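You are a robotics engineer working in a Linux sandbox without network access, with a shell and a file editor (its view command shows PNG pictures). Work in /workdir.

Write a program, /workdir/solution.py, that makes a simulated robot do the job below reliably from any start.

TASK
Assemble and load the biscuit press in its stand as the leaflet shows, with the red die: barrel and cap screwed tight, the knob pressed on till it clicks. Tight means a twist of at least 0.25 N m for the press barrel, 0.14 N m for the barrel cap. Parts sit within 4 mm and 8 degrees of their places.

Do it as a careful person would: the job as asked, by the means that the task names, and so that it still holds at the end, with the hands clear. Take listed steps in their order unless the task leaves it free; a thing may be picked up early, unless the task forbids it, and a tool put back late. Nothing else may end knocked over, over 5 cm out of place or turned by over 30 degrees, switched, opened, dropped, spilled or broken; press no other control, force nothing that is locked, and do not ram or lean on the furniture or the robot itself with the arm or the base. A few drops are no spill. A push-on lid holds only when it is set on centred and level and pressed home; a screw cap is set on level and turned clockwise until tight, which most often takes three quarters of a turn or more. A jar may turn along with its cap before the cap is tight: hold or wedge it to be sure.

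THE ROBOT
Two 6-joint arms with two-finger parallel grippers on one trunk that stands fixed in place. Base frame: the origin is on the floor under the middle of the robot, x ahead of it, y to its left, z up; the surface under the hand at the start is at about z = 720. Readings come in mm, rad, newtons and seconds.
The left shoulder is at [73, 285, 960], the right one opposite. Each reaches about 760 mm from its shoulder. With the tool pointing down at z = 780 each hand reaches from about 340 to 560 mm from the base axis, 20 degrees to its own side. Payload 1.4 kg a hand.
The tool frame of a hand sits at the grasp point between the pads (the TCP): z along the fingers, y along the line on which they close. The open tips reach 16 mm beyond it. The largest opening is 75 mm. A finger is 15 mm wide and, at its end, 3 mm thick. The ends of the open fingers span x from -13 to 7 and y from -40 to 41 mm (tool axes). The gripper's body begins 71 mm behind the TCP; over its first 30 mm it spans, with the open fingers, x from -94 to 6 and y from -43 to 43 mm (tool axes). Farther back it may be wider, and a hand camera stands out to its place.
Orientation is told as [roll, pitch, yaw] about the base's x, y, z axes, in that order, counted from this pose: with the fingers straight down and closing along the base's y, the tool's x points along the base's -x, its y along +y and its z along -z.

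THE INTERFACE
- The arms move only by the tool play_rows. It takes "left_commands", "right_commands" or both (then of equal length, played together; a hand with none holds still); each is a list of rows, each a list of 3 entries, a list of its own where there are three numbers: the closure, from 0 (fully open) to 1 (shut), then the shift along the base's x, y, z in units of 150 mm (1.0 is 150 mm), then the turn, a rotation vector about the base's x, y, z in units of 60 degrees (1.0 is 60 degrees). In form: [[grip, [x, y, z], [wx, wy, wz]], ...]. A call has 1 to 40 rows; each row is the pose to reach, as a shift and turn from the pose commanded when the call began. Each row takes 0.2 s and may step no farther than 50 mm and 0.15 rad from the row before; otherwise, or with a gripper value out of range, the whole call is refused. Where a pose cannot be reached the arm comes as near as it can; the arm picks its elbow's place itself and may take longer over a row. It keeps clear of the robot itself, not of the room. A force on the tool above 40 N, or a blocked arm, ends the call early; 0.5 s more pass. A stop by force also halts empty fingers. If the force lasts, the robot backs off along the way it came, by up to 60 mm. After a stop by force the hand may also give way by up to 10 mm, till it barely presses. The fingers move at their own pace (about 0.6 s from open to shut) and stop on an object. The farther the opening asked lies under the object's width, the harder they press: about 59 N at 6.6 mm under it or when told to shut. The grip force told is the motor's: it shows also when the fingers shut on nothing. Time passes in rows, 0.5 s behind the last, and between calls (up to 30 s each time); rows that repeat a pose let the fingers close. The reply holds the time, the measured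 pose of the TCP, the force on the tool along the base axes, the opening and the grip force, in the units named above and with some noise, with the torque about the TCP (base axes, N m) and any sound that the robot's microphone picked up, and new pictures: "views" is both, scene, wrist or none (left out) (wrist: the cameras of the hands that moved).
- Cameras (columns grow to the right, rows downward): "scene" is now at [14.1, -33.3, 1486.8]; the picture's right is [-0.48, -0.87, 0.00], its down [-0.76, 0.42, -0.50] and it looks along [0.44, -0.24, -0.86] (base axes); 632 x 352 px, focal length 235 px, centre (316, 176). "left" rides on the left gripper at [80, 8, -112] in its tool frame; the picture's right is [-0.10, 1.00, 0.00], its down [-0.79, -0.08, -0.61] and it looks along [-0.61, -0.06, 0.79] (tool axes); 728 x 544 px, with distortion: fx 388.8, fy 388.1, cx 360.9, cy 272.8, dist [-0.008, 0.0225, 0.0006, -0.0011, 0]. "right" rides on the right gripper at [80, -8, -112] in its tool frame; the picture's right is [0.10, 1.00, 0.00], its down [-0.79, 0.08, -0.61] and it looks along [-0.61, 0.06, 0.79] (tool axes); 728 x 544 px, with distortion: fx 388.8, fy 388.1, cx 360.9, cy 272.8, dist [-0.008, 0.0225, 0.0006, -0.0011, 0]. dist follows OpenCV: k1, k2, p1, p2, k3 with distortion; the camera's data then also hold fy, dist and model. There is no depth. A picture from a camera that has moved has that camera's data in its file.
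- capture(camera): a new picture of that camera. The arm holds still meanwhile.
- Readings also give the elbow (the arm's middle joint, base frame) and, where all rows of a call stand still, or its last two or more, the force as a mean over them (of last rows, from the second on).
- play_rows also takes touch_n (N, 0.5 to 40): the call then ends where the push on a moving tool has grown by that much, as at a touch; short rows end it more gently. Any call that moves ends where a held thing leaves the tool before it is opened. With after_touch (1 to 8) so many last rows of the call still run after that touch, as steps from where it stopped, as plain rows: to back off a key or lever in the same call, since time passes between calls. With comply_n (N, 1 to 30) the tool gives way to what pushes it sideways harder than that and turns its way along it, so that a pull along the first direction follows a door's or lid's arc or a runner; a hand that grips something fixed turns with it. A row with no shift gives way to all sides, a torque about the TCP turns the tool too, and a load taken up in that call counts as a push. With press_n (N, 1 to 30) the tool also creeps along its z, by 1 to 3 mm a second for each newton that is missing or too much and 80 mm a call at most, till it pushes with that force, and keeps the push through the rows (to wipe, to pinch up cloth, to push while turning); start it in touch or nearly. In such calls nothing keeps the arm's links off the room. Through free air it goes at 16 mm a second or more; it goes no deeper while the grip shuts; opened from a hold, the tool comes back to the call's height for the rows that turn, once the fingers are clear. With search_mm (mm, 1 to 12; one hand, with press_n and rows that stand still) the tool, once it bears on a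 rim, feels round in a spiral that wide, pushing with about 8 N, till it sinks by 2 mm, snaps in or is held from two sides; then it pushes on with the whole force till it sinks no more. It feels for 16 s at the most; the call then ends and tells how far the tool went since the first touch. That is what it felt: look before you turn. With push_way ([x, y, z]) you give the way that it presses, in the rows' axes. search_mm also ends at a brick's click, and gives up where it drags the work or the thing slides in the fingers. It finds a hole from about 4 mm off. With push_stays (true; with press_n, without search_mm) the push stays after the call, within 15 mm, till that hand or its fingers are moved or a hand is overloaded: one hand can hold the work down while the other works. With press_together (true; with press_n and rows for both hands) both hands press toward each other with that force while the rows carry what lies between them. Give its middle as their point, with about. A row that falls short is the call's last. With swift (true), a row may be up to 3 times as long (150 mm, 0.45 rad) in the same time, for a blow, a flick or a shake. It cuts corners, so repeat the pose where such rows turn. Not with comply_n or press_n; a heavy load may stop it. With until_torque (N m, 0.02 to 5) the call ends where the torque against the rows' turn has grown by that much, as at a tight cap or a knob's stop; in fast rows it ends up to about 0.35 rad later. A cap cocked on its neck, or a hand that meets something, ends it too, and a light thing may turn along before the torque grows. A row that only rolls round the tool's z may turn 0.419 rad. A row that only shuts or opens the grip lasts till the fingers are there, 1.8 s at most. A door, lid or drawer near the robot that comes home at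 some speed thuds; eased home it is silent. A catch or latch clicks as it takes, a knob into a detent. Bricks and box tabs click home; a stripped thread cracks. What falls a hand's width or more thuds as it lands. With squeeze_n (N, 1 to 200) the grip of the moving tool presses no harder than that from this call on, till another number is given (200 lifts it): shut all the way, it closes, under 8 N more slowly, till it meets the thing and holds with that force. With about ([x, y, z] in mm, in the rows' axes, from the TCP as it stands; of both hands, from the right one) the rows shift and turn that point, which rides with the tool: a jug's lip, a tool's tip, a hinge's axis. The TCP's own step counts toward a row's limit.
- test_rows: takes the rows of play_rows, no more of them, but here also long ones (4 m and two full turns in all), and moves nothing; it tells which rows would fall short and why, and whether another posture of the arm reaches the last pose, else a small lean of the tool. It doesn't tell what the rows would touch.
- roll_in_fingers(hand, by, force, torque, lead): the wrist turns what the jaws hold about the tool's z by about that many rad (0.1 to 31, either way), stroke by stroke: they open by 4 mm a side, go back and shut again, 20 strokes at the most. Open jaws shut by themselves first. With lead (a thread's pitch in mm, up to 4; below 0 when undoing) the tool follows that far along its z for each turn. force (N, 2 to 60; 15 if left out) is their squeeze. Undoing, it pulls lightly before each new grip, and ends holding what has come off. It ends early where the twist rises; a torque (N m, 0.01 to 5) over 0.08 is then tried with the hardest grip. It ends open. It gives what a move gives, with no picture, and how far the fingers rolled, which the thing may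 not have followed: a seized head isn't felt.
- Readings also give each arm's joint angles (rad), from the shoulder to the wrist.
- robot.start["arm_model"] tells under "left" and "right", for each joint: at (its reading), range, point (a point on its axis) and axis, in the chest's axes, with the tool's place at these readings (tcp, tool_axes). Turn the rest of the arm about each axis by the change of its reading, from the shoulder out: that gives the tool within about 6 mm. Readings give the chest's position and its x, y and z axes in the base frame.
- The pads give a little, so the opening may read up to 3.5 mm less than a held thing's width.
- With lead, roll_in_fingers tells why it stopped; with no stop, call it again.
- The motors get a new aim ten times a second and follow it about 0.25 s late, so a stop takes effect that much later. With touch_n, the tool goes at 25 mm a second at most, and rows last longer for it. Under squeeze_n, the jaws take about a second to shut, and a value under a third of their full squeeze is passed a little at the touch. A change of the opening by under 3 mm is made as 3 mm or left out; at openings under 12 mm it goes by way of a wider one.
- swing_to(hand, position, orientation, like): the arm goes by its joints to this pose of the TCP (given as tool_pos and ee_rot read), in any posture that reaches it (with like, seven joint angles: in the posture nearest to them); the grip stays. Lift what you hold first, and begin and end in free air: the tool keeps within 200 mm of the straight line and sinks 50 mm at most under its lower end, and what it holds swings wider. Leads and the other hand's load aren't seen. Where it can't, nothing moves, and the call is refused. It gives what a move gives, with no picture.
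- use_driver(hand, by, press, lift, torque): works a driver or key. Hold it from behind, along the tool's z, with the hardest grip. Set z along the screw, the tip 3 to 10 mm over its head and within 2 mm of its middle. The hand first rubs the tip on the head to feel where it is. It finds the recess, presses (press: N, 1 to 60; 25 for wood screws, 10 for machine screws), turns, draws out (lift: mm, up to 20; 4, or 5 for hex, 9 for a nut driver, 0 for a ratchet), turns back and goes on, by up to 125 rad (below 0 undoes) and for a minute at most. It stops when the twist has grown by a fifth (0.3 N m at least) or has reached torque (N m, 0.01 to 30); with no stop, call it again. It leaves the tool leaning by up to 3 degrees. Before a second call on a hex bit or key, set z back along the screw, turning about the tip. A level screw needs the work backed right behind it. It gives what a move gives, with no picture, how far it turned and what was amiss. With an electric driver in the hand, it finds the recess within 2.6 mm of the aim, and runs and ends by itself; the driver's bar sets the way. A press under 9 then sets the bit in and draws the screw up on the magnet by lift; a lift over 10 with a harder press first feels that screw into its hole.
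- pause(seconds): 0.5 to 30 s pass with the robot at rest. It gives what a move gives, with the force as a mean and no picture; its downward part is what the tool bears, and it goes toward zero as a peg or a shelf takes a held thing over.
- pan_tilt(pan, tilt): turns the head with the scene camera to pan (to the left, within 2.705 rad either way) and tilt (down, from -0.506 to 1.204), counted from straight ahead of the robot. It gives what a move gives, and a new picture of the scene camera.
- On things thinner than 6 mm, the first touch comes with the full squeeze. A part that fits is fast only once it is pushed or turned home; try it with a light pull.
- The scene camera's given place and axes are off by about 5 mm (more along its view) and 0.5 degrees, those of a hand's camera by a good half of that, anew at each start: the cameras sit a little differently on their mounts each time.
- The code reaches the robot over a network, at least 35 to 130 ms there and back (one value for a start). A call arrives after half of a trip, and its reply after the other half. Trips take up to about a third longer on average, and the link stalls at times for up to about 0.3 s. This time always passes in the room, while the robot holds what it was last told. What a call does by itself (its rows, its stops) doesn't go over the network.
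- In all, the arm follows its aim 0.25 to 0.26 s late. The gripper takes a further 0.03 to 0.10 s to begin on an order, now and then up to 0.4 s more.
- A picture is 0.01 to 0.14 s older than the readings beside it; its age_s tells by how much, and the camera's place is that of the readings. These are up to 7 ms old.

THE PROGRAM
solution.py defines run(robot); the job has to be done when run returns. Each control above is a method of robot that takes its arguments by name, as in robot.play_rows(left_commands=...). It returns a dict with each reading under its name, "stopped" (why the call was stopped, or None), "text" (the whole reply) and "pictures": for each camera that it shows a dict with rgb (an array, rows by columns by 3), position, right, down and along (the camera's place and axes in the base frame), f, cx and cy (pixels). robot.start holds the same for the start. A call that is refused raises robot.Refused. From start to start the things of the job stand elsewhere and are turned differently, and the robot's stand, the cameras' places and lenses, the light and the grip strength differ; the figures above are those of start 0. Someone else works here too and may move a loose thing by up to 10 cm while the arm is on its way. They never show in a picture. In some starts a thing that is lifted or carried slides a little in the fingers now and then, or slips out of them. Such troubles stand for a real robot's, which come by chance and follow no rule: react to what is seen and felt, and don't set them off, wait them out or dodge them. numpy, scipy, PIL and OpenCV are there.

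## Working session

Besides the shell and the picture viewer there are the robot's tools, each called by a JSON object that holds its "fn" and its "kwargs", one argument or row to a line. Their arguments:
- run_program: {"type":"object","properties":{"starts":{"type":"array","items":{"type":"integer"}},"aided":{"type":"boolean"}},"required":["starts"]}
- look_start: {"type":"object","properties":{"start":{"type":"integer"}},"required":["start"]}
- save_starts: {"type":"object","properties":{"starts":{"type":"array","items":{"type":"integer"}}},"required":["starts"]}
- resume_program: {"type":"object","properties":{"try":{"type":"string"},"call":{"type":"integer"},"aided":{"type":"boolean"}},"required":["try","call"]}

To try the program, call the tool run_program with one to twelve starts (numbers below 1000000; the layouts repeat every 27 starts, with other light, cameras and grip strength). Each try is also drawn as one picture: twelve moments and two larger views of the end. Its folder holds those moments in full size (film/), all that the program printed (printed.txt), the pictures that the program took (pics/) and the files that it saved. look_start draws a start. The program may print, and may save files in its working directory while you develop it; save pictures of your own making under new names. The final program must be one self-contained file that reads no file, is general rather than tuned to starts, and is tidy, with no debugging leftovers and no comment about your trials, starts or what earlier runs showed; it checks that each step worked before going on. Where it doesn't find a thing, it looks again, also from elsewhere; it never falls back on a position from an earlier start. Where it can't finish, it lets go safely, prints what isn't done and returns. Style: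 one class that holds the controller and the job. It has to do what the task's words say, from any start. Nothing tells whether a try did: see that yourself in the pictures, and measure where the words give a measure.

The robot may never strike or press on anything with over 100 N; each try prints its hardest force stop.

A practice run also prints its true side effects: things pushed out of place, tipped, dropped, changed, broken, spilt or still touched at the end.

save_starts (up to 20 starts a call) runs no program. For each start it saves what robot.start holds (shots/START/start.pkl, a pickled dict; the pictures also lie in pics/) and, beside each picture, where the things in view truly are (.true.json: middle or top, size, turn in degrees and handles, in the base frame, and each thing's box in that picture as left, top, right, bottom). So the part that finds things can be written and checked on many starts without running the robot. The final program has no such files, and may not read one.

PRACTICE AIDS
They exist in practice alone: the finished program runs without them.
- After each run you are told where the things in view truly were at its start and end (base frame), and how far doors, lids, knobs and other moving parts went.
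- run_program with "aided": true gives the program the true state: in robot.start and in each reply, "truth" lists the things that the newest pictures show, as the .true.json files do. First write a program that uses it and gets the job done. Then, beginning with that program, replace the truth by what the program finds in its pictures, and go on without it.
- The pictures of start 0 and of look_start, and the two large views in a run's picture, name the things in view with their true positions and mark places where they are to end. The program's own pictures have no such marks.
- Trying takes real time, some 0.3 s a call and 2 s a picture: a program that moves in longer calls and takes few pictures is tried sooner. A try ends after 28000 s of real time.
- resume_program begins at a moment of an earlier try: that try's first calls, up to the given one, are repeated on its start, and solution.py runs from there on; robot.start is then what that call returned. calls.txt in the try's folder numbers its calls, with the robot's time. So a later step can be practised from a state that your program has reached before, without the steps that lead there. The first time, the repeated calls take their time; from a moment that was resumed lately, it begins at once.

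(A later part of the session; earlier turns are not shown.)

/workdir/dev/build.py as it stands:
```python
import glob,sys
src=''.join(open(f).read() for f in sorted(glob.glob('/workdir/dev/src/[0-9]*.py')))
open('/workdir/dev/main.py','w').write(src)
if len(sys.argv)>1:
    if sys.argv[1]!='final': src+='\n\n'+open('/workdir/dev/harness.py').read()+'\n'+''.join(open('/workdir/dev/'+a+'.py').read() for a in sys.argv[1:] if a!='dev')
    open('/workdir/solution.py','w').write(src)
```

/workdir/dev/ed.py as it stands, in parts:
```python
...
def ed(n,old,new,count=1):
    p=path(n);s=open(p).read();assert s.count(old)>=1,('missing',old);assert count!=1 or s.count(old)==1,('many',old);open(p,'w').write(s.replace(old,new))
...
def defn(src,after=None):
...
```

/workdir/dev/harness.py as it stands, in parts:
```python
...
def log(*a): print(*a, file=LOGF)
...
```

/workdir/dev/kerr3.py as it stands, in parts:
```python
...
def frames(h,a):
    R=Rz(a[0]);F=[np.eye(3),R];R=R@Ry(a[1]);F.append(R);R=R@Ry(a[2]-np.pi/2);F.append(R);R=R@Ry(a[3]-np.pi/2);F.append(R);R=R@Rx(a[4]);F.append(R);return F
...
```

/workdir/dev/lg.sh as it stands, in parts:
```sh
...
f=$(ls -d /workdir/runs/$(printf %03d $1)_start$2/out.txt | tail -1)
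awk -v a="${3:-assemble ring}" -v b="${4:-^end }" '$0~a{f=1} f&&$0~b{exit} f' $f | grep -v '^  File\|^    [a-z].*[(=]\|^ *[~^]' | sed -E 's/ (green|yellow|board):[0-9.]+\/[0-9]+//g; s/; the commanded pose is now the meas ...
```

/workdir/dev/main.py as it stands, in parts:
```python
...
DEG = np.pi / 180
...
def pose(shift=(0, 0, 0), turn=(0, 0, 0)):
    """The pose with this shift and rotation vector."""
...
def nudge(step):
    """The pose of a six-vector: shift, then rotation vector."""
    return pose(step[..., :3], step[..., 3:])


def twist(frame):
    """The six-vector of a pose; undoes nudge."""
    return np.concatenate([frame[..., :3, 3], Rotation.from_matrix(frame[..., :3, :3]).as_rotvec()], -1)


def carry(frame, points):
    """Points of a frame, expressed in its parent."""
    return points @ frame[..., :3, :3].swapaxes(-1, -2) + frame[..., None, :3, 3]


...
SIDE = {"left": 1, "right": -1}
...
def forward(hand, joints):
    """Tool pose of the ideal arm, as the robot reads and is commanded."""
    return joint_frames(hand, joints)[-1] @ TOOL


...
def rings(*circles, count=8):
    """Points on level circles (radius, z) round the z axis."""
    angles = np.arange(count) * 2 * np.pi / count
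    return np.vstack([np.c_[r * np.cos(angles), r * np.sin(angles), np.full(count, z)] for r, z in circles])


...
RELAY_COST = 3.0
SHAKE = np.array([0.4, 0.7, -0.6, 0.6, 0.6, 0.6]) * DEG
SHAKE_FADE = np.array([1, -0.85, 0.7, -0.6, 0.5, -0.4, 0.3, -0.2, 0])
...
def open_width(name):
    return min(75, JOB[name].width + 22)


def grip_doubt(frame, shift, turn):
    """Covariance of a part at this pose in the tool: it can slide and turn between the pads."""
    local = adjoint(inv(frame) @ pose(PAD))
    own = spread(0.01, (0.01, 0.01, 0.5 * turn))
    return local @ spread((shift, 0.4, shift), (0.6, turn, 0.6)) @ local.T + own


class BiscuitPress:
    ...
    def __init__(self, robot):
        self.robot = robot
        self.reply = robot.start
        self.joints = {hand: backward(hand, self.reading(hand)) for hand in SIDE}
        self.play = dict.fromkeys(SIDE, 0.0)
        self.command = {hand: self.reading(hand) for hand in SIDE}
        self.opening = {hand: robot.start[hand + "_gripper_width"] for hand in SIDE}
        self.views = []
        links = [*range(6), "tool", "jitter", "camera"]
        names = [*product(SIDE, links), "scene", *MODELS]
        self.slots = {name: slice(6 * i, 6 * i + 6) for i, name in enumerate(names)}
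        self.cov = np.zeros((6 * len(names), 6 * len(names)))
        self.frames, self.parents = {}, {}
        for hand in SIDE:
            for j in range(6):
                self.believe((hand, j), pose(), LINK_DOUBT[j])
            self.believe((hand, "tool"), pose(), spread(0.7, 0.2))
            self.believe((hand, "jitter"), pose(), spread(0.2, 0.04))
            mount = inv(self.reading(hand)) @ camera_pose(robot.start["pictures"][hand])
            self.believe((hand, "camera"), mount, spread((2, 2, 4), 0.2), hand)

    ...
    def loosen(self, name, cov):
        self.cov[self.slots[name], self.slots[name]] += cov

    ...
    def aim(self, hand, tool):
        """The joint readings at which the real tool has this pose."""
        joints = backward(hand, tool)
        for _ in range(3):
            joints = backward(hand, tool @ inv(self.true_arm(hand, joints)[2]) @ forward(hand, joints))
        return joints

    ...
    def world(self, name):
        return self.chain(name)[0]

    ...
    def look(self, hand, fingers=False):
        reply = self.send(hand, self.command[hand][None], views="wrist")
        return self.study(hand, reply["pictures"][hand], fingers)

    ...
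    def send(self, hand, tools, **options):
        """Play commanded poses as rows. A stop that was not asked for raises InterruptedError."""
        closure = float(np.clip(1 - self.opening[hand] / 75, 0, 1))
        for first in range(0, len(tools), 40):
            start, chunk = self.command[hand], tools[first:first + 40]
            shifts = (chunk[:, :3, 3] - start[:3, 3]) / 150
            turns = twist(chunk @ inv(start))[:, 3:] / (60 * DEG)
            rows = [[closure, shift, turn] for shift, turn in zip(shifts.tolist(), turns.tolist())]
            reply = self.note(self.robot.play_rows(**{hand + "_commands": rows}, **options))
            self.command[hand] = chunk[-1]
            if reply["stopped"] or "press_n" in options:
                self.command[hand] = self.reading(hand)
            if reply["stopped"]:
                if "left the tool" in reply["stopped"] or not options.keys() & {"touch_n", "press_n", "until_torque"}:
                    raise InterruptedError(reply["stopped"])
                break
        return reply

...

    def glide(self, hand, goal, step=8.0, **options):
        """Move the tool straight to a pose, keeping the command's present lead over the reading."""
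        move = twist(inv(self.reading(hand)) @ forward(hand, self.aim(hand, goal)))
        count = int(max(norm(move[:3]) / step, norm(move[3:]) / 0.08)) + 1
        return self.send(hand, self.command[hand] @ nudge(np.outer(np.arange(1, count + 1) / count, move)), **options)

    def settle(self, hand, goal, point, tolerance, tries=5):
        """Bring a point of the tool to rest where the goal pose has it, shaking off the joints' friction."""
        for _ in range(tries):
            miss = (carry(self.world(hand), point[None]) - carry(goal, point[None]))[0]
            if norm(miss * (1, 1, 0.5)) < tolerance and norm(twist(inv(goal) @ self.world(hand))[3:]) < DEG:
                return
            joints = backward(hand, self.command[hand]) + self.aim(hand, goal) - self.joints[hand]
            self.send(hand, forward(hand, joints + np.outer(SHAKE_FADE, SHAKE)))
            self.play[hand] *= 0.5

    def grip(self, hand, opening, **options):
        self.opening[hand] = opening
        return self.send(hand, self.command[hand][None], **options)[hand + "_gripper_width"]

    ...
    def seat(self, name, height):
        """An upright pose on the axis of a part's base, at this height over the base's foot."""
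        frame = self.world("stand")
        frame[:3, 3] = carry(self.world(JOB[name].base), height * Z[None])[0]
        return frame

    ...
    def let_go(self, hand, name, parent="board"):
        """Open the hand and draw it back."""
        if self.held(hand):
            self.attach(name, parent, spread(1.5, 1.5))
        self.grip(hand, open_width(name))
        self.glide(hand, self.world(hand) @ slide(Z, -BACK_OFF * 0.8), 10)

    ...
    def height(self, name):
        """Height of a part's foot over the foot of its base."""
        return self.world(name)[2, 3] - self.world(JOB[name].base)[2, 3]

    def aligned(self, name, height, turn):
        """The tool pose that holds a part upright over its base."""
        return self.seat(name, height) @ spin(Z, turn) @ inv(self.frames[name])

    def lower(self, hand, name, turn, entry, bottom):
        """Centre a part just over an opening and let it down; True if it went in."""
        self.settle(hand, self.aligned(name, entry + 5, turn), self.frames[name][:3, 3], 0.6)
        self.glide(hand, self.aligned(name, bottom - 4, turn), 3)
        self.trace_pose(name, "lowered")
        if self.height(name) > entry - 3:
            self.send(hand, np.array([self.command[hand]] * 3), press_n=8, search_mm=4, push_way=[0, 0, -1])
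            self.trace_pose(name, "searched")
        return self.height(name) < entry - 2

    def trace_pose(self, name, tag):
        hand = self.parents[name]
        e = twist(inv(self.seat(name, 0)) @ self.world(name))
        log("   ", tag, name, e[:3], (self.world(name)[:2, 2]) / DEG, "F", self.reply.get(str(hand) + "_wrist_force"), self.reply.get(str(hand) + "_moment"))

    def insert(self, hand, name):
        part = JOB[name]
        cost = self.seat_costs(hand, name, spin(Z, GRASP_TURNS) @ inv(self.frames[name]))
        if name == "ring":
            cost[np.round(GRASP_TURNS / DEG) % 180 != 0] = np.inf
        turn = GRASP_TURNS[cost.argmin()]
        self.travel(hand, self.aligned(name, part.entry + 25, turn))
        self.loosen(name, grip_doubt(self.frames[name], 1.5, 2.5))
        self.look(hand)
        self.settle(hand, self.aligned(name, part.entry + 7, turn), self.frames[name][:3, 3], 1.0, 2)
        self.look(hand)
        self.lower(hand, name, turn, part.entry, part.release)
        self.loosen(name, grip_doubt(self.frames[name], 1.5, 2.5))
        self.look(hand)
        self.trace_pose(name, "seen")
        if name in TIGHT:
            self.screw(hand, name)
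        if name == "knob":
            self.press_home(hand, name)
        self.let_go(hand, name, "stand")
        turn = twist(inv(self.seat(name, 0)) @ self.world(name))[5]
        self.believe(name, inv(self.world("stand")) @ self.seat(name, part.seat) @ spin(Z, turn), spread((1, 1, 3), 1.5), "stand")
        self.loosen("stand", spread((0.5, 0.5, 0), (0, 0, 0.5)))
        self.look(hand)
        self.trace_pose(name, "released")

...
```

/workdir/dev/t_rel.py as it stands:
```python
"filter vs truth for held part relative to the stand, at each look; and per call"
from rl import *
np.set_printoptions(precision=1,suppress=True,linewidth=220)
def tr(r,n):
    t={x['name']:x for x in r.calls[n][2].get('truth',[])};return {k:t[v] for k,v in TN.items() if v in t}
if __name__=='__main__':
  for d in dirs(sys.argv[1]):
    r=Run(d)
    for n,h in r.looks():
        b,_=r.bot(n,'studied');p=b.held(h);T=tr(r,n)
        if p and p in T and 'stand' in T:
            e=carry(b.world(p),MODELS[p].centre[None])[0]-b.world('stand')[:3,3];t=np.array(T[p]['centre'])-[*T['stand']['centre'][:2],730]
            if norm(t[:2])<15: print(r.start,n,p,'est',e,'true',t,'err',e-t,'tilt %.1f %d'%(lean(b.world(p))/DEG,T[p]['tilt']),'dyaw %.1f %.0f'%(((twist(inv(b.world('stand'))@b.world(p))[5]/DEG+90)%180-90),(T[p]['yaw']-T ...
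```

View /tmp/s.png

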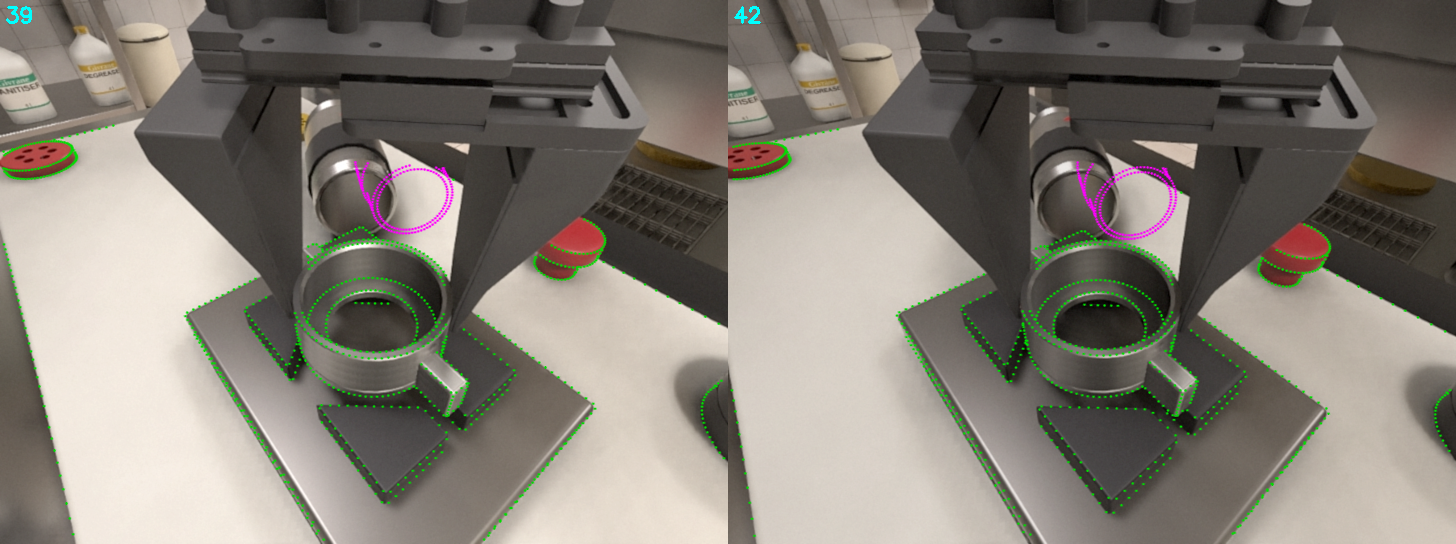

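```bash
cd /workdir/dev
python - <<'E'
from ed import *
ed(4,'''SHAKE = np''','''FRICTION = np.array([0.17, 0.42, 0.28, 0.33, 0.22, 0.19]) * DEG     # how far each joint trails its aim
PECKS = np.vstack([np.zeros((3, 3)), rings((1.0, 0), count=6)[[0, 3, 1, 4, 2, 5]], rings((2.0, 0), count=6)])
SHAKE = np''')
ed(4,'''        self.command = {''','''        self.droop = {hand: np.zeros(6) for hand in SIDE}
        self.command = {''')
defn('''
def in_steps(start, tools):
    """The poses of a path, with more put in wherever a step would be too long for one row."""
    path = [start]
    for tool in tools:
        move = twist(inv(path[-1]) @ tool)
        count = int(max(norm(move[:3]) / 46, norm(move[3:]) / 0.145)) + 1
        path.extend(path[-1] @ nudge(np.outer(np.arange(1, count + 1) / count, move)))
    return np.array(path[1:])
''',after='lean')
ed(6,'''        for first in range(0, len(tools), 40):''','''        tools = in_steps(self.command[hand], tools)
        for first in range(0, len(tools), 40):''')
defn('''
    def glide(self, hand, goal, step=8.0, **options):
        """Move the tool straight to a pose, leading each joint by its friction and droop."""
        start = self.world(hand)
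        move = twist(inv(start) @ goal)
        count = int(max(norm(move[:3]) / step, norm(move[3:]) / 0.08)) + 1
        joints = self.aim(hand, start @ nudge(np.outer(np.arange(count + 1) / count, move)))
        lead = FRICTION * np.clip((joints[-1] - joints[0]) / (0.5 * DEG), -1, 1)
        return self.send(hand, forward(hand, joints[1:] + lead + self.droop[hand]), **options)
''')
defn('''
    def settle(self, hand, goal, point, tolerance, tries=5):
        """Bring a point of the tool to rest where the goal pose has it, shaking off the joints' friction."""
        joints = self.aim(hand, goal)
        for _ in range(tries):
            self.send(hand, forward(hand, joints + self.droop[hand] + np.outer(SHAKE_FADE, SHAKE)))
            self.play[hand] *= 0.5
            self.droop[hand] += 0.6 * np.clip(joints - self.joints[hand], -DEG, DEG)
            miss = (carry(self.world(hand), point[None]) - carry(goal, point[None]))[0]
            log('      settle', miss, self.droop[hand] / DEG)
            if norm(miss * (1, 1, 0.4)) < tolerance:
                return
''')
ed(8,'''        self.grip(hand, open_width(name))
        self.glide(''','''        self.droop[hand] = np.zeros(6)
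        self.glide(hand, self.world(hand))
        self.grip(hand, open_width(name))
        self.glide(''')
defn('''
    def lower(self, hand, name, turn, entry, bottom):
        """Centre a part just over an opening and let it down, lifting it again while it meets the rim."""
        depth, trim = min(5, entry - bottom + 1), np.zeros(3)
        for offset in PECKS:
            self.settle(hand, pose(offset) @ self.aligned(name, entry + 4, turn), self.frames[name][:3, 3], 0.6, 4)
            self.glide(hand, pose(offset + trim) @ self.aligned(name, entry - depth, turn), 2)
            self.trace_pose(name, "pecked")
            if self.height(name) < entry - 0.45 * depth:
                self.glide(hand, self.aligned(name, bottom - 3, turn), 3)
                self.trace_pose(name, "lowered")
                return True
            trim -= 0.6 * ((self.world(name) - self.seat(name, 0))[:3, 3] - offset) * (1, 1, 0)
            self.glide(hand, self.aligned(name, entry + 4, turn), 3)
            self.loosen(name, grip_doubt(self.frames[name], 0.5, 1))
            self.look(hand)
        return False
''')
ed(8,'''    log("   ", tag, name, e[:3],''','''    log("   ", tag, name, self.seat(name, 0)[:3, :3] @ e[:3],''')
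ed(8,'''        self.lower(hand, name, turn, part.entry, part.release)
''','''        if not self.lower(hand, name, turn, part.entry, part.release):
            raise RuntimeError(f"the {name} would not go in")
''')
E
sed -i "s/sed -E 's\/ (green/grep -v \"\${X:-touch_n.*| \$\\\\|settle}\" | sed -E 's\/ (green/" lg.sh; cat lg.sh; python build.py dev
```

```text
#!/bin/bash
# lg.sh run start [from-pattern] [to-pattern]
f=$(ls -d /workdir/runs/$(printf %03d $1)_start$2/out.txt | tail -1)
awk -v a="${3:-assemble ring}" -v b="${4:-^end }" '$0~a{f=1} f&&$0~b{exit} f' $f | grep -v '^  File\|^    [a-z].*[(=]\|^ *[~^]' | grep -v "${X:-touch_n.*| $\|settle}" | sed -E 's/ (green|yellow|board):[0-9.]+\/[0-9]+//g; s/; the commanded pose is now the measured one//; s/stopped in row/STOP row/' | cut -c1-${W:-260}
```

{"fn": "run_program", "kwargs": {
  "starts": [4,5,24,26],
  "aided": true
}}

```text
start 4: the program ran to its end; ended at 263 s after 135 calls; force stops 0; side effects: press nose is still touched; picture: runs/012_start4/film.png
truly, at the start (base frame, mm): press stand middle [385.0, 0.0, 744.0], turned -90.0 degrees; winged nose ring middle [422.0, 153.0, 742.0], turned -97.0 degrees; flower die middle [548.0, 116.0, 734.0], turned 52.0 degrees; dough log middle [503.0, -80.0, 765.0], turned -6.0 degrees; plunger middle [245.0, -185.0, 758.0], turned -9.0 degrees; press barrel middle [302.0, 323.0, 757.0], turned -153.0 degrees; barrel cap middle [520.0, -164.0, 739.0], turned -60.0 degrees; plunger knob middle [400.0, -305.0, 744.0], turned 48.0 degrees; white prep board middle [405.0, 0.0, 725.0], turned -90.0 degrees; clover die middle [410.0, 265.0, 734.0], turned -90.0 degrees; ring die middle [490.0, 240.0, 734.0], turned -90.0 degrees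; pasta roller crank middle [753.0, -245.0, 928.0], turned to -0.0 degrees (shut 0.0, open 360.0); cooking apple middle [371.0, -524.0, 666.0], turned -8.0 degrees
truly, at the end (base frame, mm): press stand middle [385.0, 0.0, 744.0], turned -90.0 degrees; winged nose ring middle [384.0, 2.0, 773.0], turned -124.0 degrees; flower die middle [548.0, 116.0, 734.0], turned 52.0 degrees; dough log middle [503.0, -80.0, 765.0], turned -6.0 degrees; plunger middle [244.0, -185.0, 758.0], turned -9.0 degrees; press barrel middle [302.0, 323.0, 757.0], turned -64.0 degrees; barrel cap middle [520.0, -164.0, 739.0], turned -60.0 degrees; plunger knob middle [400.0, -305.0, 744.0], turned 48.0 degrees; white prep board middle [405.0, 0.0, 725.0], turned -90.0 degrees; sugared doughnut middle [520.0, -571.0, 888.0]; doughnut tray middle [475.0, -630.0, 878.0], turned -90.0 degrees; sugared doughnut middle [430.0, -688.0, 888.0]; cooking apple middle [371.0, -524.0, 666.0], turned -8.0 degrees; biscuit press leaflet middle [764.0, 78.0, 1005.0], turned -87.0 degrees; cooking apple middle [379.0, -617.0, 666.0], turned -29.0 degrees
truly, parts that move: pasta roller crank turns from 0 (shut) to 360 (open) degrees: -0 at the start, -0 to -0 on the way, -0 at the end
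b.run()
                 ~~~~~^^
  File "solution.py", line 1321, in run
    self.assemble(name)
    ~~~~~~~~~~~~~^^^^^^
  File "solution.py", line 1362, in g
    t = time.time(); r = f(b, *a, **k)
                         ~^^^^^^^^^^^^
  File "solution.py", line 1314, in assemble
    self.insert(plan.hand, name)
    ~~~~~~~~~~~^^^^^^^^^^^^^^^^^
  File "solution.py", line 1362, in g
    t = time.time(); r = f(b, *a, **k)
                         ~^^^^^^^^^^^^
  File "solution.py", line 1257, in insert
    raise RuntimeError(f"the {name} would not go in")
RuntimeError: the ring would not go in

start 5: the program ran to its end; ended at 287 s after 121 calls; force stops 0; side effects: none; picture: runs/012_start5/film.png
truly, at the start (base frame, mm): press stand middle [450.0, 0.0, 744.0], turned -105.0 degrees; winged nose ring middle [268.0, 139.0, 741.0], turned 87.0 degrees; flower die middle [270.0, 308.0, 734.0], turned -82.0 degrees; dough log middle [512.0, -272.0, 765.0], turned 65.0 degrees; plunger middle [445.0, -216.0, 763.0], turned 95.0 degrees; press barrel middle [449.0, 228.0, 757.0], turned -8.0 degrees; barrel cap middle [309.0, -87.0, 739.0], turned -113.0 degrees; plunger knob middle [375.0, -176.0, 744.0], turned 22.0 degrees; sugared doughnut middle [428.0, -519.0, 888.0]; sugared doughnut middle [430.0, -638.0, 888.0]; white prep board middle [415.0, 55.0, 725.0], turned -88.0 degrees; doughnut tray middle [475.0, -580.0, 878.0], turned -90.0 degrees; sugared doughnut middle [520.0, -521.0, 888.0]; clover die middle [411.0, 320.0, 734.0], turned -88.0 degrees; sugared doughnut middle [521.0, -638.0, 888.0]; ring die middle [491.0, 298.0, 734.0], turned -88.0 degrees
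truly, at the end (base frame, mm): press stand middle [450.0, 0.0, 744.0], turned -105.0 degrees; winged nose ring middle [268.0, 139.0, 741.0], turned 87.0 degrees; flower die middle [270.0, 308.0, 734.0], turned -82.0 degrees; dough log middle [512.0, -272.0, 765.0], turned 65.0 degrees; plunger middle [445.0, -216.0, 763.0], turned 95.0 degrees; press barrel middle [449.0, 228.0, 757.0], turned -8.0 degrees; barrel cap middle [309.0, -87.0, 739.0], turned -113.0 degrees; plunger knob middle [375.0, -176.0, 744.0], turned 22.0 degrees; clover die middle [411.0, 320.0, 734.0], turned -88.0 degrees; sugared doughnut middle [428.0, -519.0, 888.0]; white prep board middle [415.0, 55.0, 725.0], turned -88.0 degrees; sugared doughnut middle [520.0, -521.0, 888.0]; doughnut tray middle [475.0, -580.0, 878.0], turned -90.0 degrees; sugared doughnut middle [430.0, -638.0, 888.0]; cooking apple middle [371.0, -474.0, 666.0], turned -8.0 degrees; sugared doughnut middle [521.0, -638.0, 888.0]
truly, parts that move: pasta roller crank turns from 0 (shut) to 360 (open) degrees: -0 at the start, -0 to -0 on the way, -0 at the end
Traceback (most recent call last):
  File "solution.py", line 1383, in run
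    try: body(b)
         ~~~~^^^
  File "solution.py", line 1380, in body
    def body(b): b.run()
                 ~~~~~^^
  File "solution.py", line 1321, in run
    self.assemble(name)
    ~~~~~~~~~~~~~^^^^^^
  File "solution.py", line 1362, in g
    t = time.time(); r = f(b, *a, **k)
                         ~^^^^^^^^^^^^
  File "solution.py", line 1316, in assemble
    raise RuntimeError(f"the {name} could not be fitted")
RuntimeError: the ring could not be fitted

start 24: the program ran to its end; ended at 732 s after 353 calls; force stops 1, the hardest at 40 N; side effects: press dough broken; press barrel is still touched; picture: runs/012_start24/film.png
truly, at the start (base frame, mm): press stand middle [461.0, -52.0, 744.0], turned -68.0 degrees; winged nose ring middle [573.0, 132.0, 742.0], turned -153.0 degrees; flower die middle [357.0, 80.0, 734.0], turned -84.0 degrees; dough log middle [582.0, -136.0, 765.0], turned -123.0 degrees; plunger middle [520.0, -284.0, 763.0], turned -118.0 degrees; press barrel middle [339.0, 304.0, 757.0], turned -83.0 degrees; barrel cap middle [337.0, -270.0, 739.0], turned -73.0 degrees; plunger knob middle [328.0, -124.0, 744.0], turned 170.0 degrees; white prep board middle [471.0, 39.0, 725.0], turned -91.0 degrees; sugared doughnut middle [478.0, -519.0, 888.0]; clover die middle [482.0, 304.0, 734.0], turned -91.0 degrees; cooking apple middle [421.0, -474.0, 666.0], turned -8.0 degrees; ring die middle [561.0, 277.0, 734.0], turned -91.0 degrees; sugared doughnut middle [570.0, -521.0, 888.0]; doughnut tray middle [525.0, -580.0, 878.0], turned -90.0 degrees; cooking apple middle [535.0, -467.0, 666.0], turned 2.0 degrees
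truly, at the end (base frame, mm): press stand middle [463.0, -52.0, 744.0], turned -68.0 degrees; winged nose ring middle [333.0, -270.0, 762.0], turned 81.0 degrees; plunger middle [336.0, -270.0, 861.0], turned -178.0 degrees; press barrel middle [334.0, -270.0, 813.0], turned 64.0 degrees; barrel cap middle [338.0, -270.0, 739.0], turned -73.0 degrees; plunger knob middle [329.0, -124.0, 744.0], turned 170.0 degrees; sugared doughnut middle [478.0, -519.0, 888.0]; cooking apple middle [421.0, -474.0, 666.0], turned -8.0 degrees; sugared doughnut middle [570.0, -521.0, 888.0]; cooking apple middle [535.0, -467.0, 666.0], turned 2.0 degrees; doughnut tray middle [525.0, -580.0, 878.0], turned -90.0 degrees; white prep board middle [472.0, 39.0, 725.0], turned -91.0 degrees; cooking apple middle [429.0, -567.0, 666.0], turned -29.0 degrees; clover die middle [483.0, 304.0, 734.0], turned -91.0 degrees; sugared doughnut middle [480.0, -638.0, 888.0]; cooking apple basket middle [509.0, -568.0, 669.0], slid to 0.0 (shut 0.0, open 250.0)
truly, parts that move: pasta roller crank turns from 0 (shut) to 360 (open) degrees: -0 at the start, -0 to -0 on the way, -0 at the end; cooking apple basket slides from 0 (shut) to 250 (open) mm: 0 at the start, 0 to 0 on the way, 0 at the end
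in(routes, key=lambda pair: pair[0])[1], 0.7 if self.held(hand) else 1.0)
    ~~~~~~~~~~~^^^^^^^^^^^^^^^^^^^^^^^^^^^^^^^^^^^^^^^^^^^^^^^^^^^^^^^^^^^^^^^^^^^^^^^^^^^^^^^^^
  File "solution.py", line 981, in follow
    return self.send(hand, forward(hand, joints), **options)
           ~~~~~~~~~^^^^^^^^^^^^^^^^^^^^^^^^^^^^^^^^^^^^^^^^
  File "solution.py", line 968, in send
    raise InterruptedError(reply["stopped"])
InterruptedError: stopped in row 19 (right hand): the force on the tool passed its limit at 40 N (the readings are from after the stop); the commanded pose is now the measured one

start 26: the program ran to its end; ended at 810 s after 388 calls; force stops 1, the hardest at 55 N; side effects: none; picture: runs/012_start26/film.png
truly, at the start (base frame, mm): press stand middle [542.0, -115.0, 744.0], turned 155.0 degrees; winged nose ring middle [303.0, -105.0, 742.0], turned -73.0 degrees; flower die middle [446.0, 132.0, 734.0], turned -13.0 degrees; dough log middle [381.0, -417.0, 765.0], turned 73.0 degrees; plunger middle [457.0, -289.0, 763.0], turned 178.0 degrees; press barrel middle [359.0, 272.0, 757.0], turned 124.0 degrees; barrel cap middle [300.0, -358.0, 739.0], turned -19.0 degrees; plunger knob middle [377.0, -190.0, 744.0], turned -3.0 degrees; white prep board middle [428.0, -62.0, 725.0], turned -90.0 degrees; clover die middle [434.0, 203.0, 734.0], turned -90.0 degrees; ring die middle [514.0, 178.0, 734.0], turned -90.0 degrees; cooking apple middle [371.0, -574.0, 666.0], turned -8.0 degrees
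truly, at the end (base frame, mm): press stand middle [543.0, -115.0, 744.0], turned 154.0 degrees; winged nose ring middle [543.0, -115.0, 758.0], turned -25.0 degrees; flower die middle [542.0, -115.0, 754.0], turned -39.0 degrees; plunger middle [543.0, -114.0, 860.0], turned -84.0 degrees; press barrel middle [543.0, -115.0, 809.0], turned 23.0 degrees; barrel cap middle [543.0, -115.0, 858.0], turned -1.0 degrees; plunger knob middle [543.0, -114.0, 896.0], turned 22.0 degrees; white prep board middle [428.0, -62.0, 725.0], turned -90.0 degrees; pasta roller crank middle [753.0, -295.0, 928.0], turned to -0.0 degrees (shut 0.0, open 360.0); biscuit press leaflet middle [790.0, 78.0, 1006.0], turned -83.0 degrees; ring die middle [514.0, 178.0, 734.0], turned -90.0 degrees; clover die middle [434.0, 203.0, 734.0], turned -90.0 degrees; pasta roller front roll middle [920.0, -258.0, 1000.0], turned to 0.0 degrees (shut 0.0, open 360.0); pasta roller back roll middle [920.0, -295.0, 1000.0], turned to -0.0 degrees (shut 0.0, open 360.0)
truly, parts that move: pasta roller crank turns from 0 (shut) to 360 (open) degrees: -0 at the start, -0 to -0 on the way, -0 at the end; pasta roller front roll turns from 0 (shut) to 360 (open) degrees: 0 at the start, 0 to 0 on the way, 0 at the end; pasta roller back roll turns from 0 (shut) to 360 (open) degrees: -0 at the start, -0 to -0 on the way, -0 at the end; cooking apple basket slides from 0 (shut) to 250 (open) mm: 0 at the start, 0 to 0 on the way, 0 at the end
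         ~^^^^^^^^^^^^
  File "solution.py", line 1191, in let_go
    self.grip(hand, open_width(name))
    ~~~~~~~~~^^^^^^^^^^^^^^^^^^^^^^^^
  File "solution.py", line 1032, in grip
    return self.send(hand, self.command[hand][None], **options)[hand + "_gripper_width"]
           ~~~~~~~~~^^^^^^^^^^^^^^^^^^^^^^^^^^^^^^^^^^^^^^^^^^^
  File "solution.py", line 968, in send
    raise InterruptedError(reply["stopped"])
InterruptedError: stopped in row 1 (right hand): the force on the tool passed its limit at 55 N (the readings are from after the stop); the commanded pose is now the measured one
```

```bash
cd /workdir/dev; X='touch_n.*| $\|settle\|look\|until_torque.*| $' W=210 ./lg.sh 12 26 | cut -c1-230 | awk '!/turn [0-9]/ || NR%2==0'
```

```text
#24 t49 assemble ring
#24 t49 plan ring -> R{cost=1.97 hand=right spot=None tilt=15.00} 0.2s
#24 t49 pick ring R{cost=1.97 hand=right spot=None tilt=15.00}
   #31 right 1 {'squeeze_n': 60} F [0.0, 0.2, -0.7] M [-0.03, 0.02, -0.02] w 57.0 55.1 | 
#33 t83 insert right ring
    pecked ring [ 1.07 -0.12 25.17] [ 0.22 -0.08] F [0.2, 0.2, 0.0] [-0.02, 0.01, 0.0]
    lowered ring [ 1.24  0.15 22.56] [-0.07 -0.11] F [0.8, 0.9, 4.5] [0.06, -0.1, 0.08]
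#41 t100 lower right ring 0.00 28 16 -> True 7.1s
    seen ring [ 1.09  0.25 23.25] [-0.18 -0.1 ] F [1.4, 0.2, 3.6] [0.01, -0.07, 0.01]
#42 t100 let_go right ring stand
    released ring [ 0.08  0.46 16.43] [ 0.26 -0.15] F None None
#46 t105 assemble die
#46 t105 plan die -> R{cost=2.07 hand=right spot=None tilt=22.50} 0.2s
#46 t105 pick die R{cost=2.07 hand=right spot=None tilt=22.50}
   #53 right 1 {'squeeze_n': 20} F [-5.1, -4.7, 2.1] M [-0.02, -0.09, -0.06] w 46.2 16.4 | 
#55 t121 insert right die
    pecked die [ 0.56 -0.13 20.65] [0.21 0.15] F [-1.0, 0.5, 0.0] [-0.01, 0.03, 0.01]
    lowered die [ 1.61  0.35 20.92] [ 0.02 -0.19] F [1.0, 1.3, 0.3] [-0.02, 0.04, 0.03]
#64 t139 lower right die 2.88 24.30 21 -> True 8.0s
    seen die [ 1.21  1.45 20.67] [ 0.11 -0.26] F [0.0, 0.8, 0.7] [-0.01, 0.0, 0.02]
#65 t140 let_go right die stand
    released die [ 0.51  0.46 15.44] [0.57 0.31] F None None
#69 t144 assemble barrel
#69 t144 plan barrel -> R{cost=3.51 hand=right spot=None tilt=52.50} 0.1s
#69 t144 pick barrel R{cost=3.51 hand=right spot=None tilt=52.50}
#71 t150 find barrel 1 views -> False 0.3s
#71 t150 find barrel 1 views (0,90,180) -> True 0.6s
#71 t150 plan barrel -> R{cost=4.92 hand=right spot=None tilt=60.00} 0.1s
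#71 t150 pick barrel R{cost=4.92 hand=right spot=None tilt=60.00}
   #79 right 1 {'squeeze_n': 60} F [-0.5, -0.7, 0.2] M [-0.01, 0.01, -0.04] w 53.4 54.7 | 
#81 t166 insert right barrel
    pecked barrel [ 0.99 -0.43 22.65] [0.2  0.05] F [-1.1, -0.3, 1.0] [-0.04, 0.07, 0.01]
    pecked barrel [ 1.09  0.97 23.35] [-0.21  0.11] F [-0.4, 0.2, 0.9] [-0.02, 0.08, -0.03]
    pecked barrel [-0.76 -0.85 21.08] [0.16 0.06] F [-2.7, -0.5, -0.2] [-0.03, -0.04, -0.04]
    lowered barrel [ 0.56 -0.6  19.58] [ 0.03 -0.2 ] F [-0.2, -1.2, 1.9] [-0.16, 0.2, -0.09]
#105 t218 lower right barrel 3.93 24.30 14 -> True 44.6s
    seen barrel [-0.04 -0.33 20.59] [0.23 0.21] F [-3.6, -1.7, 3.3] [-0.11, 0.19, -0.02]
#106 t219 screw right barrel
    turn 0 30 barrel [ 2.18 -0.15 20.8 ] [-0.33 -0.08] F [-2.4, -2.1, 4.0] [-0.06, 0.08, 0.1]
    turn 0 60 barrel [ 2.   -0.51 20.71] [-0.09  0.47] F [-1.8, -2.5, 0.1] [-0.04, -0.11, 0.09]
    turn 0 90 barrel [ 1.73 -1.09 19.9 ] [-0.19  0.59] F [-4.4, -4.5, 1.5] [-0.01, -0.1, 0.05]
    open barrel [-1.2  -1.34 19.88] [0.25 0.26] F None None
   #119 right 1 {'squeeze_n': 25} F [3.3, 0.9, -0.6] M [0.08, -0.04, 0.05] w 54.0 22.2 | 
    turn 1 15 barrel [ 1.34 -0.37 18.77] [-0.42 -0.18] F [0.7, -2.3, 2.8] [-0.04, 0.15, 0.08]
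    turn 1 45 barrel [ 3.66 -0.03 18.69] [-0.8   0.24] F [-0.2, -1.0, 0.7] [0.03, -0.17, 0.07]
    turn 1 75 barrel [ 0.65 -0.41 16.89] [0.13 0.15] F [-1.4, -1.2, 1.8] [-0.04, 0.05, 0.06]
    turn 1 105 barrel [ 0.3  -0.33 16.5 ] [ 0.39 -0.03] F [-5.0, -5.0, 2.6] [0.06, -0.05, 0.11]
    open barrel [-0.42 -0.6  18.97] [0.24 0.05] F None None
   #133 right 1 {'squeeze_n': 25} F [-1.8, -0.2, 1.0] M [0.0, 0.03, 0.03] w 53.7 22.0 | 
    turn 2 15 barrel [ 2.49 -0.23 18.81] [-0.64 -0.73] F [-1.4, -1.1, 3.8] [-0.08, 0.09, 0.04]
    turn 2 45 barrel [ 4.26 -0.57 18.94] [-0.94  0.35] F [0.1, -0.4, 1.0] [-0.01, -0.07, 0.06]
    turn 2 75 barrel [ 1.07 -0.74 17.62] [-0.39  0.13] F [-0.2, -1.7, 0.9] [0.04, -0.04, 0.07]
    turn 2 105 barrel [ 0.46 -0.9  16.93] [0.19 0.23] F [-2.2, -1.9, 0.6] [-0.03, -0.09, 0.06]
    open barrel [-0.69 -1.06 18.02] [0.15 0.11] F None None
   #146 right 1 {'squeeze_n': 25} F [0.4, -0.2, -1.2] M [0.05, -0.04, -0.03] w 53.7 21.6 | 
    turn 3 15 barrel [ 1.48 -0.29 17.  ] [-0.04 -0.54] F [0.0, -0.8, 1.5] [-0.08, 0.0, 0.07]
    turn 3 45 barrel [ 3.99  0.07 16.61] [-0.49  0.1 ] F [-0.3, -0.9, -0.5] [0.04, -0.08, 0.07]
    turn 3 75 barrel [ 2.29 -0.82 16.07] [-0.3  -0.06] F [1.3, -2.0, 1.1] [0.01, -0.07, 0.08]
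    turn 3 105 barrel [ 1.7  -1.35 14.99] [ 0.21 -0.32] F [-2.5, -3.8, -0.6] [0.03, -0.01, 0.06]
    open barrel [-0.66 -1.22 16.83] [0.36 0.34] F None None
   #159 right 1 {'squeeze_n': 25} F [-0.9, 0.7, -1.2] M [-0.03, -0.02, -0.02] w 54.0 22.2 | 
    turn 4 15 barrel [ 1.19 -0.54 16.27] [-0.1  -0.56] F [0.3, -1.3, 1.8] [-0.01, 0.02, 0.12]
    turn 4 45 barrel [ 2.51 -0.25 15.5 ] [-0.2   0.06] F [1.0, -1.5, 1.7] [-0.03, -0.03, 0.08]
    turn 4 75 barrel [ 0.56 -0.25 15.54] [ 0.22 -0.1 ] F [1.1, -1.7, 0.6] [0.02, -0.04, 0.07]
    turn 4 105 barrel [ 0.28 -0.09 14.59] [ 0.13 -0.41] F [-1.2, -2.4, 0.0] [0.04, 0.02, 0.07]
    open barrel [-1.3  -1.86 15.65] [0.66 0.39] F None None
   #172 right 1 {'squeeze_n': 25} F [0.3, -0.4, 0.6] M [-0.07, -0.01, -0.03] w 54.0 21.5 | 
    turn 5 15 barrel [ 1.32 -1.63 14.79] [ 0.05 -0.22] F [-3.8, -1.2, 3.6] [-0.07, 0.09, 0.06]
    turn 5 45 barrel [ 2.   -0.9  14.94] [0.   0.21] F [0.1, -0.2, 0.1] [0.0, -0.08, 0.07]
    turn 5 75 barrel [-0.4  -0.26 13.97] [ 0.25 -0.12] F [-2.2, -3.0, 1.1] [0.03, -0.09, 0.13]
    turn 5 105 barrel [-0.57  0.71 13.38] [ 0.44 -0.49] F [-2.1, -3.7, 0.7] [0.02, 0.01, 0.1]
    open barrel [-0.81 -0.9  14.74] [0.47 0.11] F None None
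   #185 right 1 {'squeeze_n': 25} F [1.0, 0.4, -0.8] M [0.02, -0.03, 0.05] w 53.1 21.9 | 
    turn 6 15 barrel [ 1.77 -0.19 13.7 ] [-0.08 -0.56] F [-4.0, -2.1, 3.1] [-0.05, 0.03, 0.04]
    turn 6 45 barrel [ 3.01 -0.75 13.64] [-0.37 -0.16] F [1.0, -0.4, -0.1] [-0.04, -0.06, 0.02]
    turn 6 75 barrel [ 0.7  -0.38 13.09] [-0.11 -0.35] F [0.9, -0.8, 0.4] [-0.03, -0.04, 0.08]
    turn 6 105 barrel [ 0.53  0.24 12.46] [ 0.02 -0.44] F [0.0, -1.5, -0.4] [0.01, -0.03, 0.09]
#193 t405 let_go right barrel stand
    released barrel [-0.2   0.06 12.88] [ 0.92 -1.02] F None None
#197 t409 assemble dough
#197 t409 plan dough -> R{cost=2.23 hand=right spot=None tilt=30.00} 0.2s
#197 t409 pick dough R{cost=2.23 hand=right spot=None tilt=30.00}
   #204 right 1 {'squeeze_n': 4} F [-1.7, -0.9, 0.4] M [0.0, -0.02, -0.03] w 34.2 4.0 | 
#206 t427 insert right dough
    pecked dough [ 1.73 -1.52 96.02] [0.2  0.13] F [-1.4, -0.1, -0.5] [0.0, 0.0, 0.01]
    lowered dough [ 2.07  0.01 39.94] [-0.21  0.08] F [0.6, -0.5, -0.2] [0.02, 0.03, 0.02]
#217 t458 lower right dough 5.76 100 42 -> True 17.9s
    seen dough [ 2.09  0.62 40.09] [-0.28 -0.02] F [0.4, -0.6, -0.1] [0.01, 0.0, 0.05]
#218 t458 let_go right dough stand
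    released dough [ 0.   -0.   -0.01] [0.18 0.12] F None None
#222 t463 assemble plunger
#222 t463 plan plunger -> R{cost=1.82 hand=right spot=None tilt=22.50} 0.2s
#222 t463 pick plunger R{cost=1.82 hand=right spot=None tilt=22.50}
   #229 right 1 {'squeeze_n': 30} F [-0.3, -0.2, 0.8] M [-0.01, -0.04, -0.01] w 9.0 37.7 | 
#231 t481 insert right plunger
    pecked plunger [ 1.67 -1.52 97.02] [0.14 0.17] F [-0.2, 0.1, 1.2] [-0.04, 0.0, -0.03]
    lowered plunger [ 1.39 -0.59 75.79] [-0.13 -0.12] F [-1.3, -0.5, 3.7] [-0.02, 0.02, 0.03]
#242 t511 lower right plunger 3.93 100 70 -> True 18.8s
    seen plunger [ 1.23 -0.04 76.82] [-0.06 -0.28] F [-0.2, -0.6, 3.5] [-0.03, 0.06, 0.0]
#243 t512 let_go right plunger stand
    released plunger [ 1.23 -0.16 76.67] [ 0.3  -0.14] F None None
#247 t516 assemble cap
#247 t516 plan cap -> R{cost=2.62 hand=right spot=None tilt=30.00} 0.2s
#247 t516 pick cap R{cost=2.62 hand=right spot=None tilt=30.00}
   #254 right 1 {'squeeze_n': 40} F [-0.7, 0.5, 0.1] M [-0.01, 0.05, 0.02] w 57.0 37.3 | 
#256 t532 insert right cap
    pecked cap [  0.73  -0.64 133.13] [0.17 0.11] F [0.0, -0.2, 0.6] [-0.05, 0.03, 0.01]
    lowered cap [ 0.51  0.73 94.64] [ 0.13 -0.28] F [0.9, -1.2, 4.8] [-0.15, 0.08, 0.04]
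#266 t560 lower right cap 4.97 137 88 -> True 19.1s
    seen cap [ 0.35  0.95 95.62] [-0.06 -0.55] F [1.3, 0.5, 5.3] [-0.12, 0.07, -0.01]
#267 t561 screw right cap
    turn 0 15 cap [ 1.3  -0.44 96.77] [-0.21 -0.9 ] F [5.7, 0.5, 2.3] [-0.13, -0.02, 0.04]
    turn 0 45 cap [ 0.98  1.04 95.72] [-0.6  -0.56] F [1.4, -0.3, 3.1] [-0.03, 0.05, 0.06]
    turn 0 75 cap [ 0.73  0.78 95.73] [-0.92  0.05] F [3.5, 1.0, 0.2] [0.08, 0.06, 0.07]
    turn 0 105 cap [ 1.5   0.08 94.79] [-0.48  0.28] F [-3.3, -1.4, 0.8] [-0.02, -0.1, 0.07]
    open cap [ 0.44  0.87 94.69] [-0.19 -0.36] F None None
   #281 right 1 {'squeeze_n': 25} F [0.9, 0.6, -0.2] M [0.03, -0.12, 0.03] w 57.3 21.2 | 
    turn 1 15 cap [ 0.29  0.43 93.43] [ 0.04 -0.53] F [1.4, -0.5, 3.1] [-0.06, 0.0, 0.03]
    turn 1 45 cap [-0.03  0.93 93.5 ] [-0.31  0.01] F [1.2, -1.1, 2.0] [0.07, 0.04, 0.1]
    turn 1 75 cap [-0.09  0.98 92.79] [-0.21  0.12] F [-2.6, -1.7, 0.6] [0.05, -0.11, 0.06]
    turn 1 105 cap [ 1.5  -0.72 92.56] [-0.12  0.18] F [2.2, 2.3, 0.0] [0.0, -0.02, 0.0]
    open cap [ 0.53  1.15 93.57] [-0.19 -0.46] F None None
   #295 right 1 {'squeeze_n': 25} F [0.4, 0.9, 0.1] M [0.03, 0.05, 0.0] w 57.3 21.1 | 
    turn 2 15 cap [ 0.45  1.68 93.26] [-0.19 -0.84] F [0.9, -1.0, 1.7] [0.02, 0.05, 0.06]
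    turn 2 45 cap [ 1.73  1.72 92.61] [-0.32 -0.45] F [0.6, -1.2, 2.7] [0.01, -0.03, 0.06]
    turn 2 75 cap [ 2.56  1.49 92.57] [-0.3 -0. ] F [1.9, 0.8, 1.0] [0.0, 0.07, 0.12]
    turn 2 105 cap [ 2.37  0.43 91.91] [-0.13  0.23] F [-3.3, -2.0, -0.6] [0.0, -0.13, 0.08]
    open cap [ 0.58  0.95 92.77] [-0.25 -0.42] F None None
   #309 right 1 {'squeeze_n': 25} F [4.4, 0.9, 2.7] M [0.06, 0.19, 0.01] w 57.0 21.7 | 
    turn 3 15 cap [ 0.29  1.04 92.3 ] [ 0.09 -1.01] F [1.9, 0.6, 2.7] [-0.01, 0.01, 0.03]
    turn 3 45 cap [ 0.53  1.85 91.87] [-0.16 -0.62] F [0.7, -0.9, 3.5] [0.0, 0.06, 0.05]
    turn 3 75 cap [ 0.99  1.1  91.46] [-0.47 -0.2 ] F [-3.0, -1.2, 0.1] [0.05, -0.05, 0.06]
    turn 3 105 cap [ 2.03  1.14 91.25] [-0.14  0.1 ] F [-3.7, -2.0, 0.0] [0.02, -0.07, 0.06]
    open cap [ 0.43  0.83 91.63] [-0.19 -0.39] F None None
   #323 right 1 {'squeeze_n': 25} F [-1.0, 0.5, 0.3] M [0.07, 0.03, -0.01] w 57.3 21.0 | 
    turn 4 15 cap [ 0.37  1.3  91.77] [-0.31 -0.89] F [2.2, -0.6, 2.6] [0.03, 0.03, 0.08]
    turn 4 45 cap [ 1.43  1.66 91.07] [-0.41 -0.38] F [0.6, 0.1, 3.0] [0.02, 0.02, 0.05]
    turn 4 75 cap [ 1.94  1.84 91.16] [-0.4   0.25] F [2.7, 0.3, 0.2] [0.04, 0.01, 0.1]
    turn 4 105 cap [ 2.32  0.54 90.02] [-0.33  0.57] F [-4.2, -2.8, -0.3] [0.04, -0.1, 0.0]
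    open cap [ 0.45  0.91 90.63] [-0.2  -0.39] F None None
   #336 right 1 {'squeeze_n': 25} F [1.1, 0.5, 1.1] M [0.03, 0.1, -0.01] w 57.3 21.7 | 
    turn 5 15 cap [ 0.83  0.67 90.37] [-0.31 -0.88] F [1.0, -0.6, 2.5] [-0.02, 0.0, 0.07]
    turn 5 45 cap [ 0.59  0.8  89.68] [-0.54 -0.17] F [-5.4, -3.4, -0.1] [0.11, -0.08, 0.09]
    turn 5 75 cap [ 1.32  1.18 89.47] [-0.39  0.16] F [-3.3, -1.6, -1.0] [0.09, -0.11, 0.09]
    turn 5 105 cap [ 1.98  0.57 89.6 ] [-0.25  0.44] F [2.3, 1.2, 0.5] [0.04, 0.0, 0.02]
    open cap [ 0.41  0.79 89.69] [-0.22 -0.39] F None None
   #349 right 1 {'squeeze_n': 25} F [-0.9, 0.2, -0.7] M [0.03, -0.05, -0.01] w 57.0 21.4 | 
    turn 6 15 cap [ 0.19  0.07 89.69] [ 0.08 -0.69] F [2.0, 0.3, 2.1] [-0.09, 0.0, 0.06]
    turn 6 45 cap [ 0.47  1.16 89.8 ] [-0.1  -0.21] F [1.4, -0.7, 2.6] [0.07, 0.08, 0.03]
    turn 6 75 cap [ 0.52  0.87 88.79] [-0.23 -0.23] F [-1.5, -1.3, 0.1] [0.07, -0.02, 0.05]
    turn 6 105 cap [ 1.8   1.28 88.39] [-0.09  0.21] F [-3.8, -1.5, 0.1] [0.03, -0.05, 0.03]
#357 t753 let_go right cap stand
    released cap [-0.48  0.46 89.45] [ 0.58 -0.44] F None None
#361 t757 assemble knob
#361 t757 plan knob -> R{cost=1.84 hand=right spot=None tilt=22.50} 0.1s
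#361 t757 pick knob R{cost=1.84 hand=right spot=None tilt=22.50}
   #369 right 1 {'squeeze_n': 60} F [-0.8, -0.6, -0.3] M [-0.03, -0.04, 0.02] w 34.5 55.3 | 
#371 t775 insert right knob
    pecked knob [-0.5  -1.37 60.93] [0.21 0.06] F [1.3, 0.7, 0.0] [0.01, 0.0, 0.0]
    lowered knob [ 0.76 -0.61 54.72] [-0.63 -0.31] F [1.5, 1.7, 3.6] [-0.01, 0.08, -0.02]
#382 t799 lower right knob 3.93 66.30 51 -> True 14.8s
    seen knob [ 1.09 -1.06 54.2 ] [-0.6  -0.18] F [1.3, 0.4, 3.2] [0.01, 0.07, -0.03]
#383 t800 press_home right knob
   #384 right 10 {'press_n': 10, 'push_way': [0, 0, -1]} F [-1.7, 0.1, 4.8] M [-0.05, 0.12, 0.0] w 34.5 55.4 | 
    pressed knob [ 1.41 -0.94 41.83] [-1.03 -0.36] F [-1.7, 0.1, 4.8] [-0.05, 0.12, 0.0]
   #385 right 10 {'press_n': 18, 'push_way': [0, 0, -1]} F [-1.0, 0.7, 14.5] M [-0.12, 0.26, -0.01] w 34.5 55.0 | 
    pressed knob [ 5.36  1.66 31.04] [-2.73 -1.  ] F [-1.0, 0.7, 14.5] [-0.12, 0.26, -0.01]
   #386 right 10 {'press_n': 28, 'push_way': [0, 0, -1]} F [-3.2, -2.1, 16.3] M [-0.21, 0.31, 0.03] w 34.5 55.3 | heard: snap
    pressed knob [55.5  17.36 37.72] [-14.1   -4.57] F [-3.2, -2.1, 16.3] [-0.21, 0.31, 0.03]
#386 t808 let_go right knob stand
   #388 right 1 {} F [2.4, 1.5, -0.5] M [0.01, -0.09, -0.01] w 58.5 0.0 | stops so far: 1, the hardest at 55 N STOP row 1 (right hand): the force on the tool passed its limit at 55 N (the readings are from afte
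Traceback (most recent call last):
InterruptedError: STOP row 1 (right hand): the force on the tool passed its limit at 55 N (the readings are from after the stop)
```

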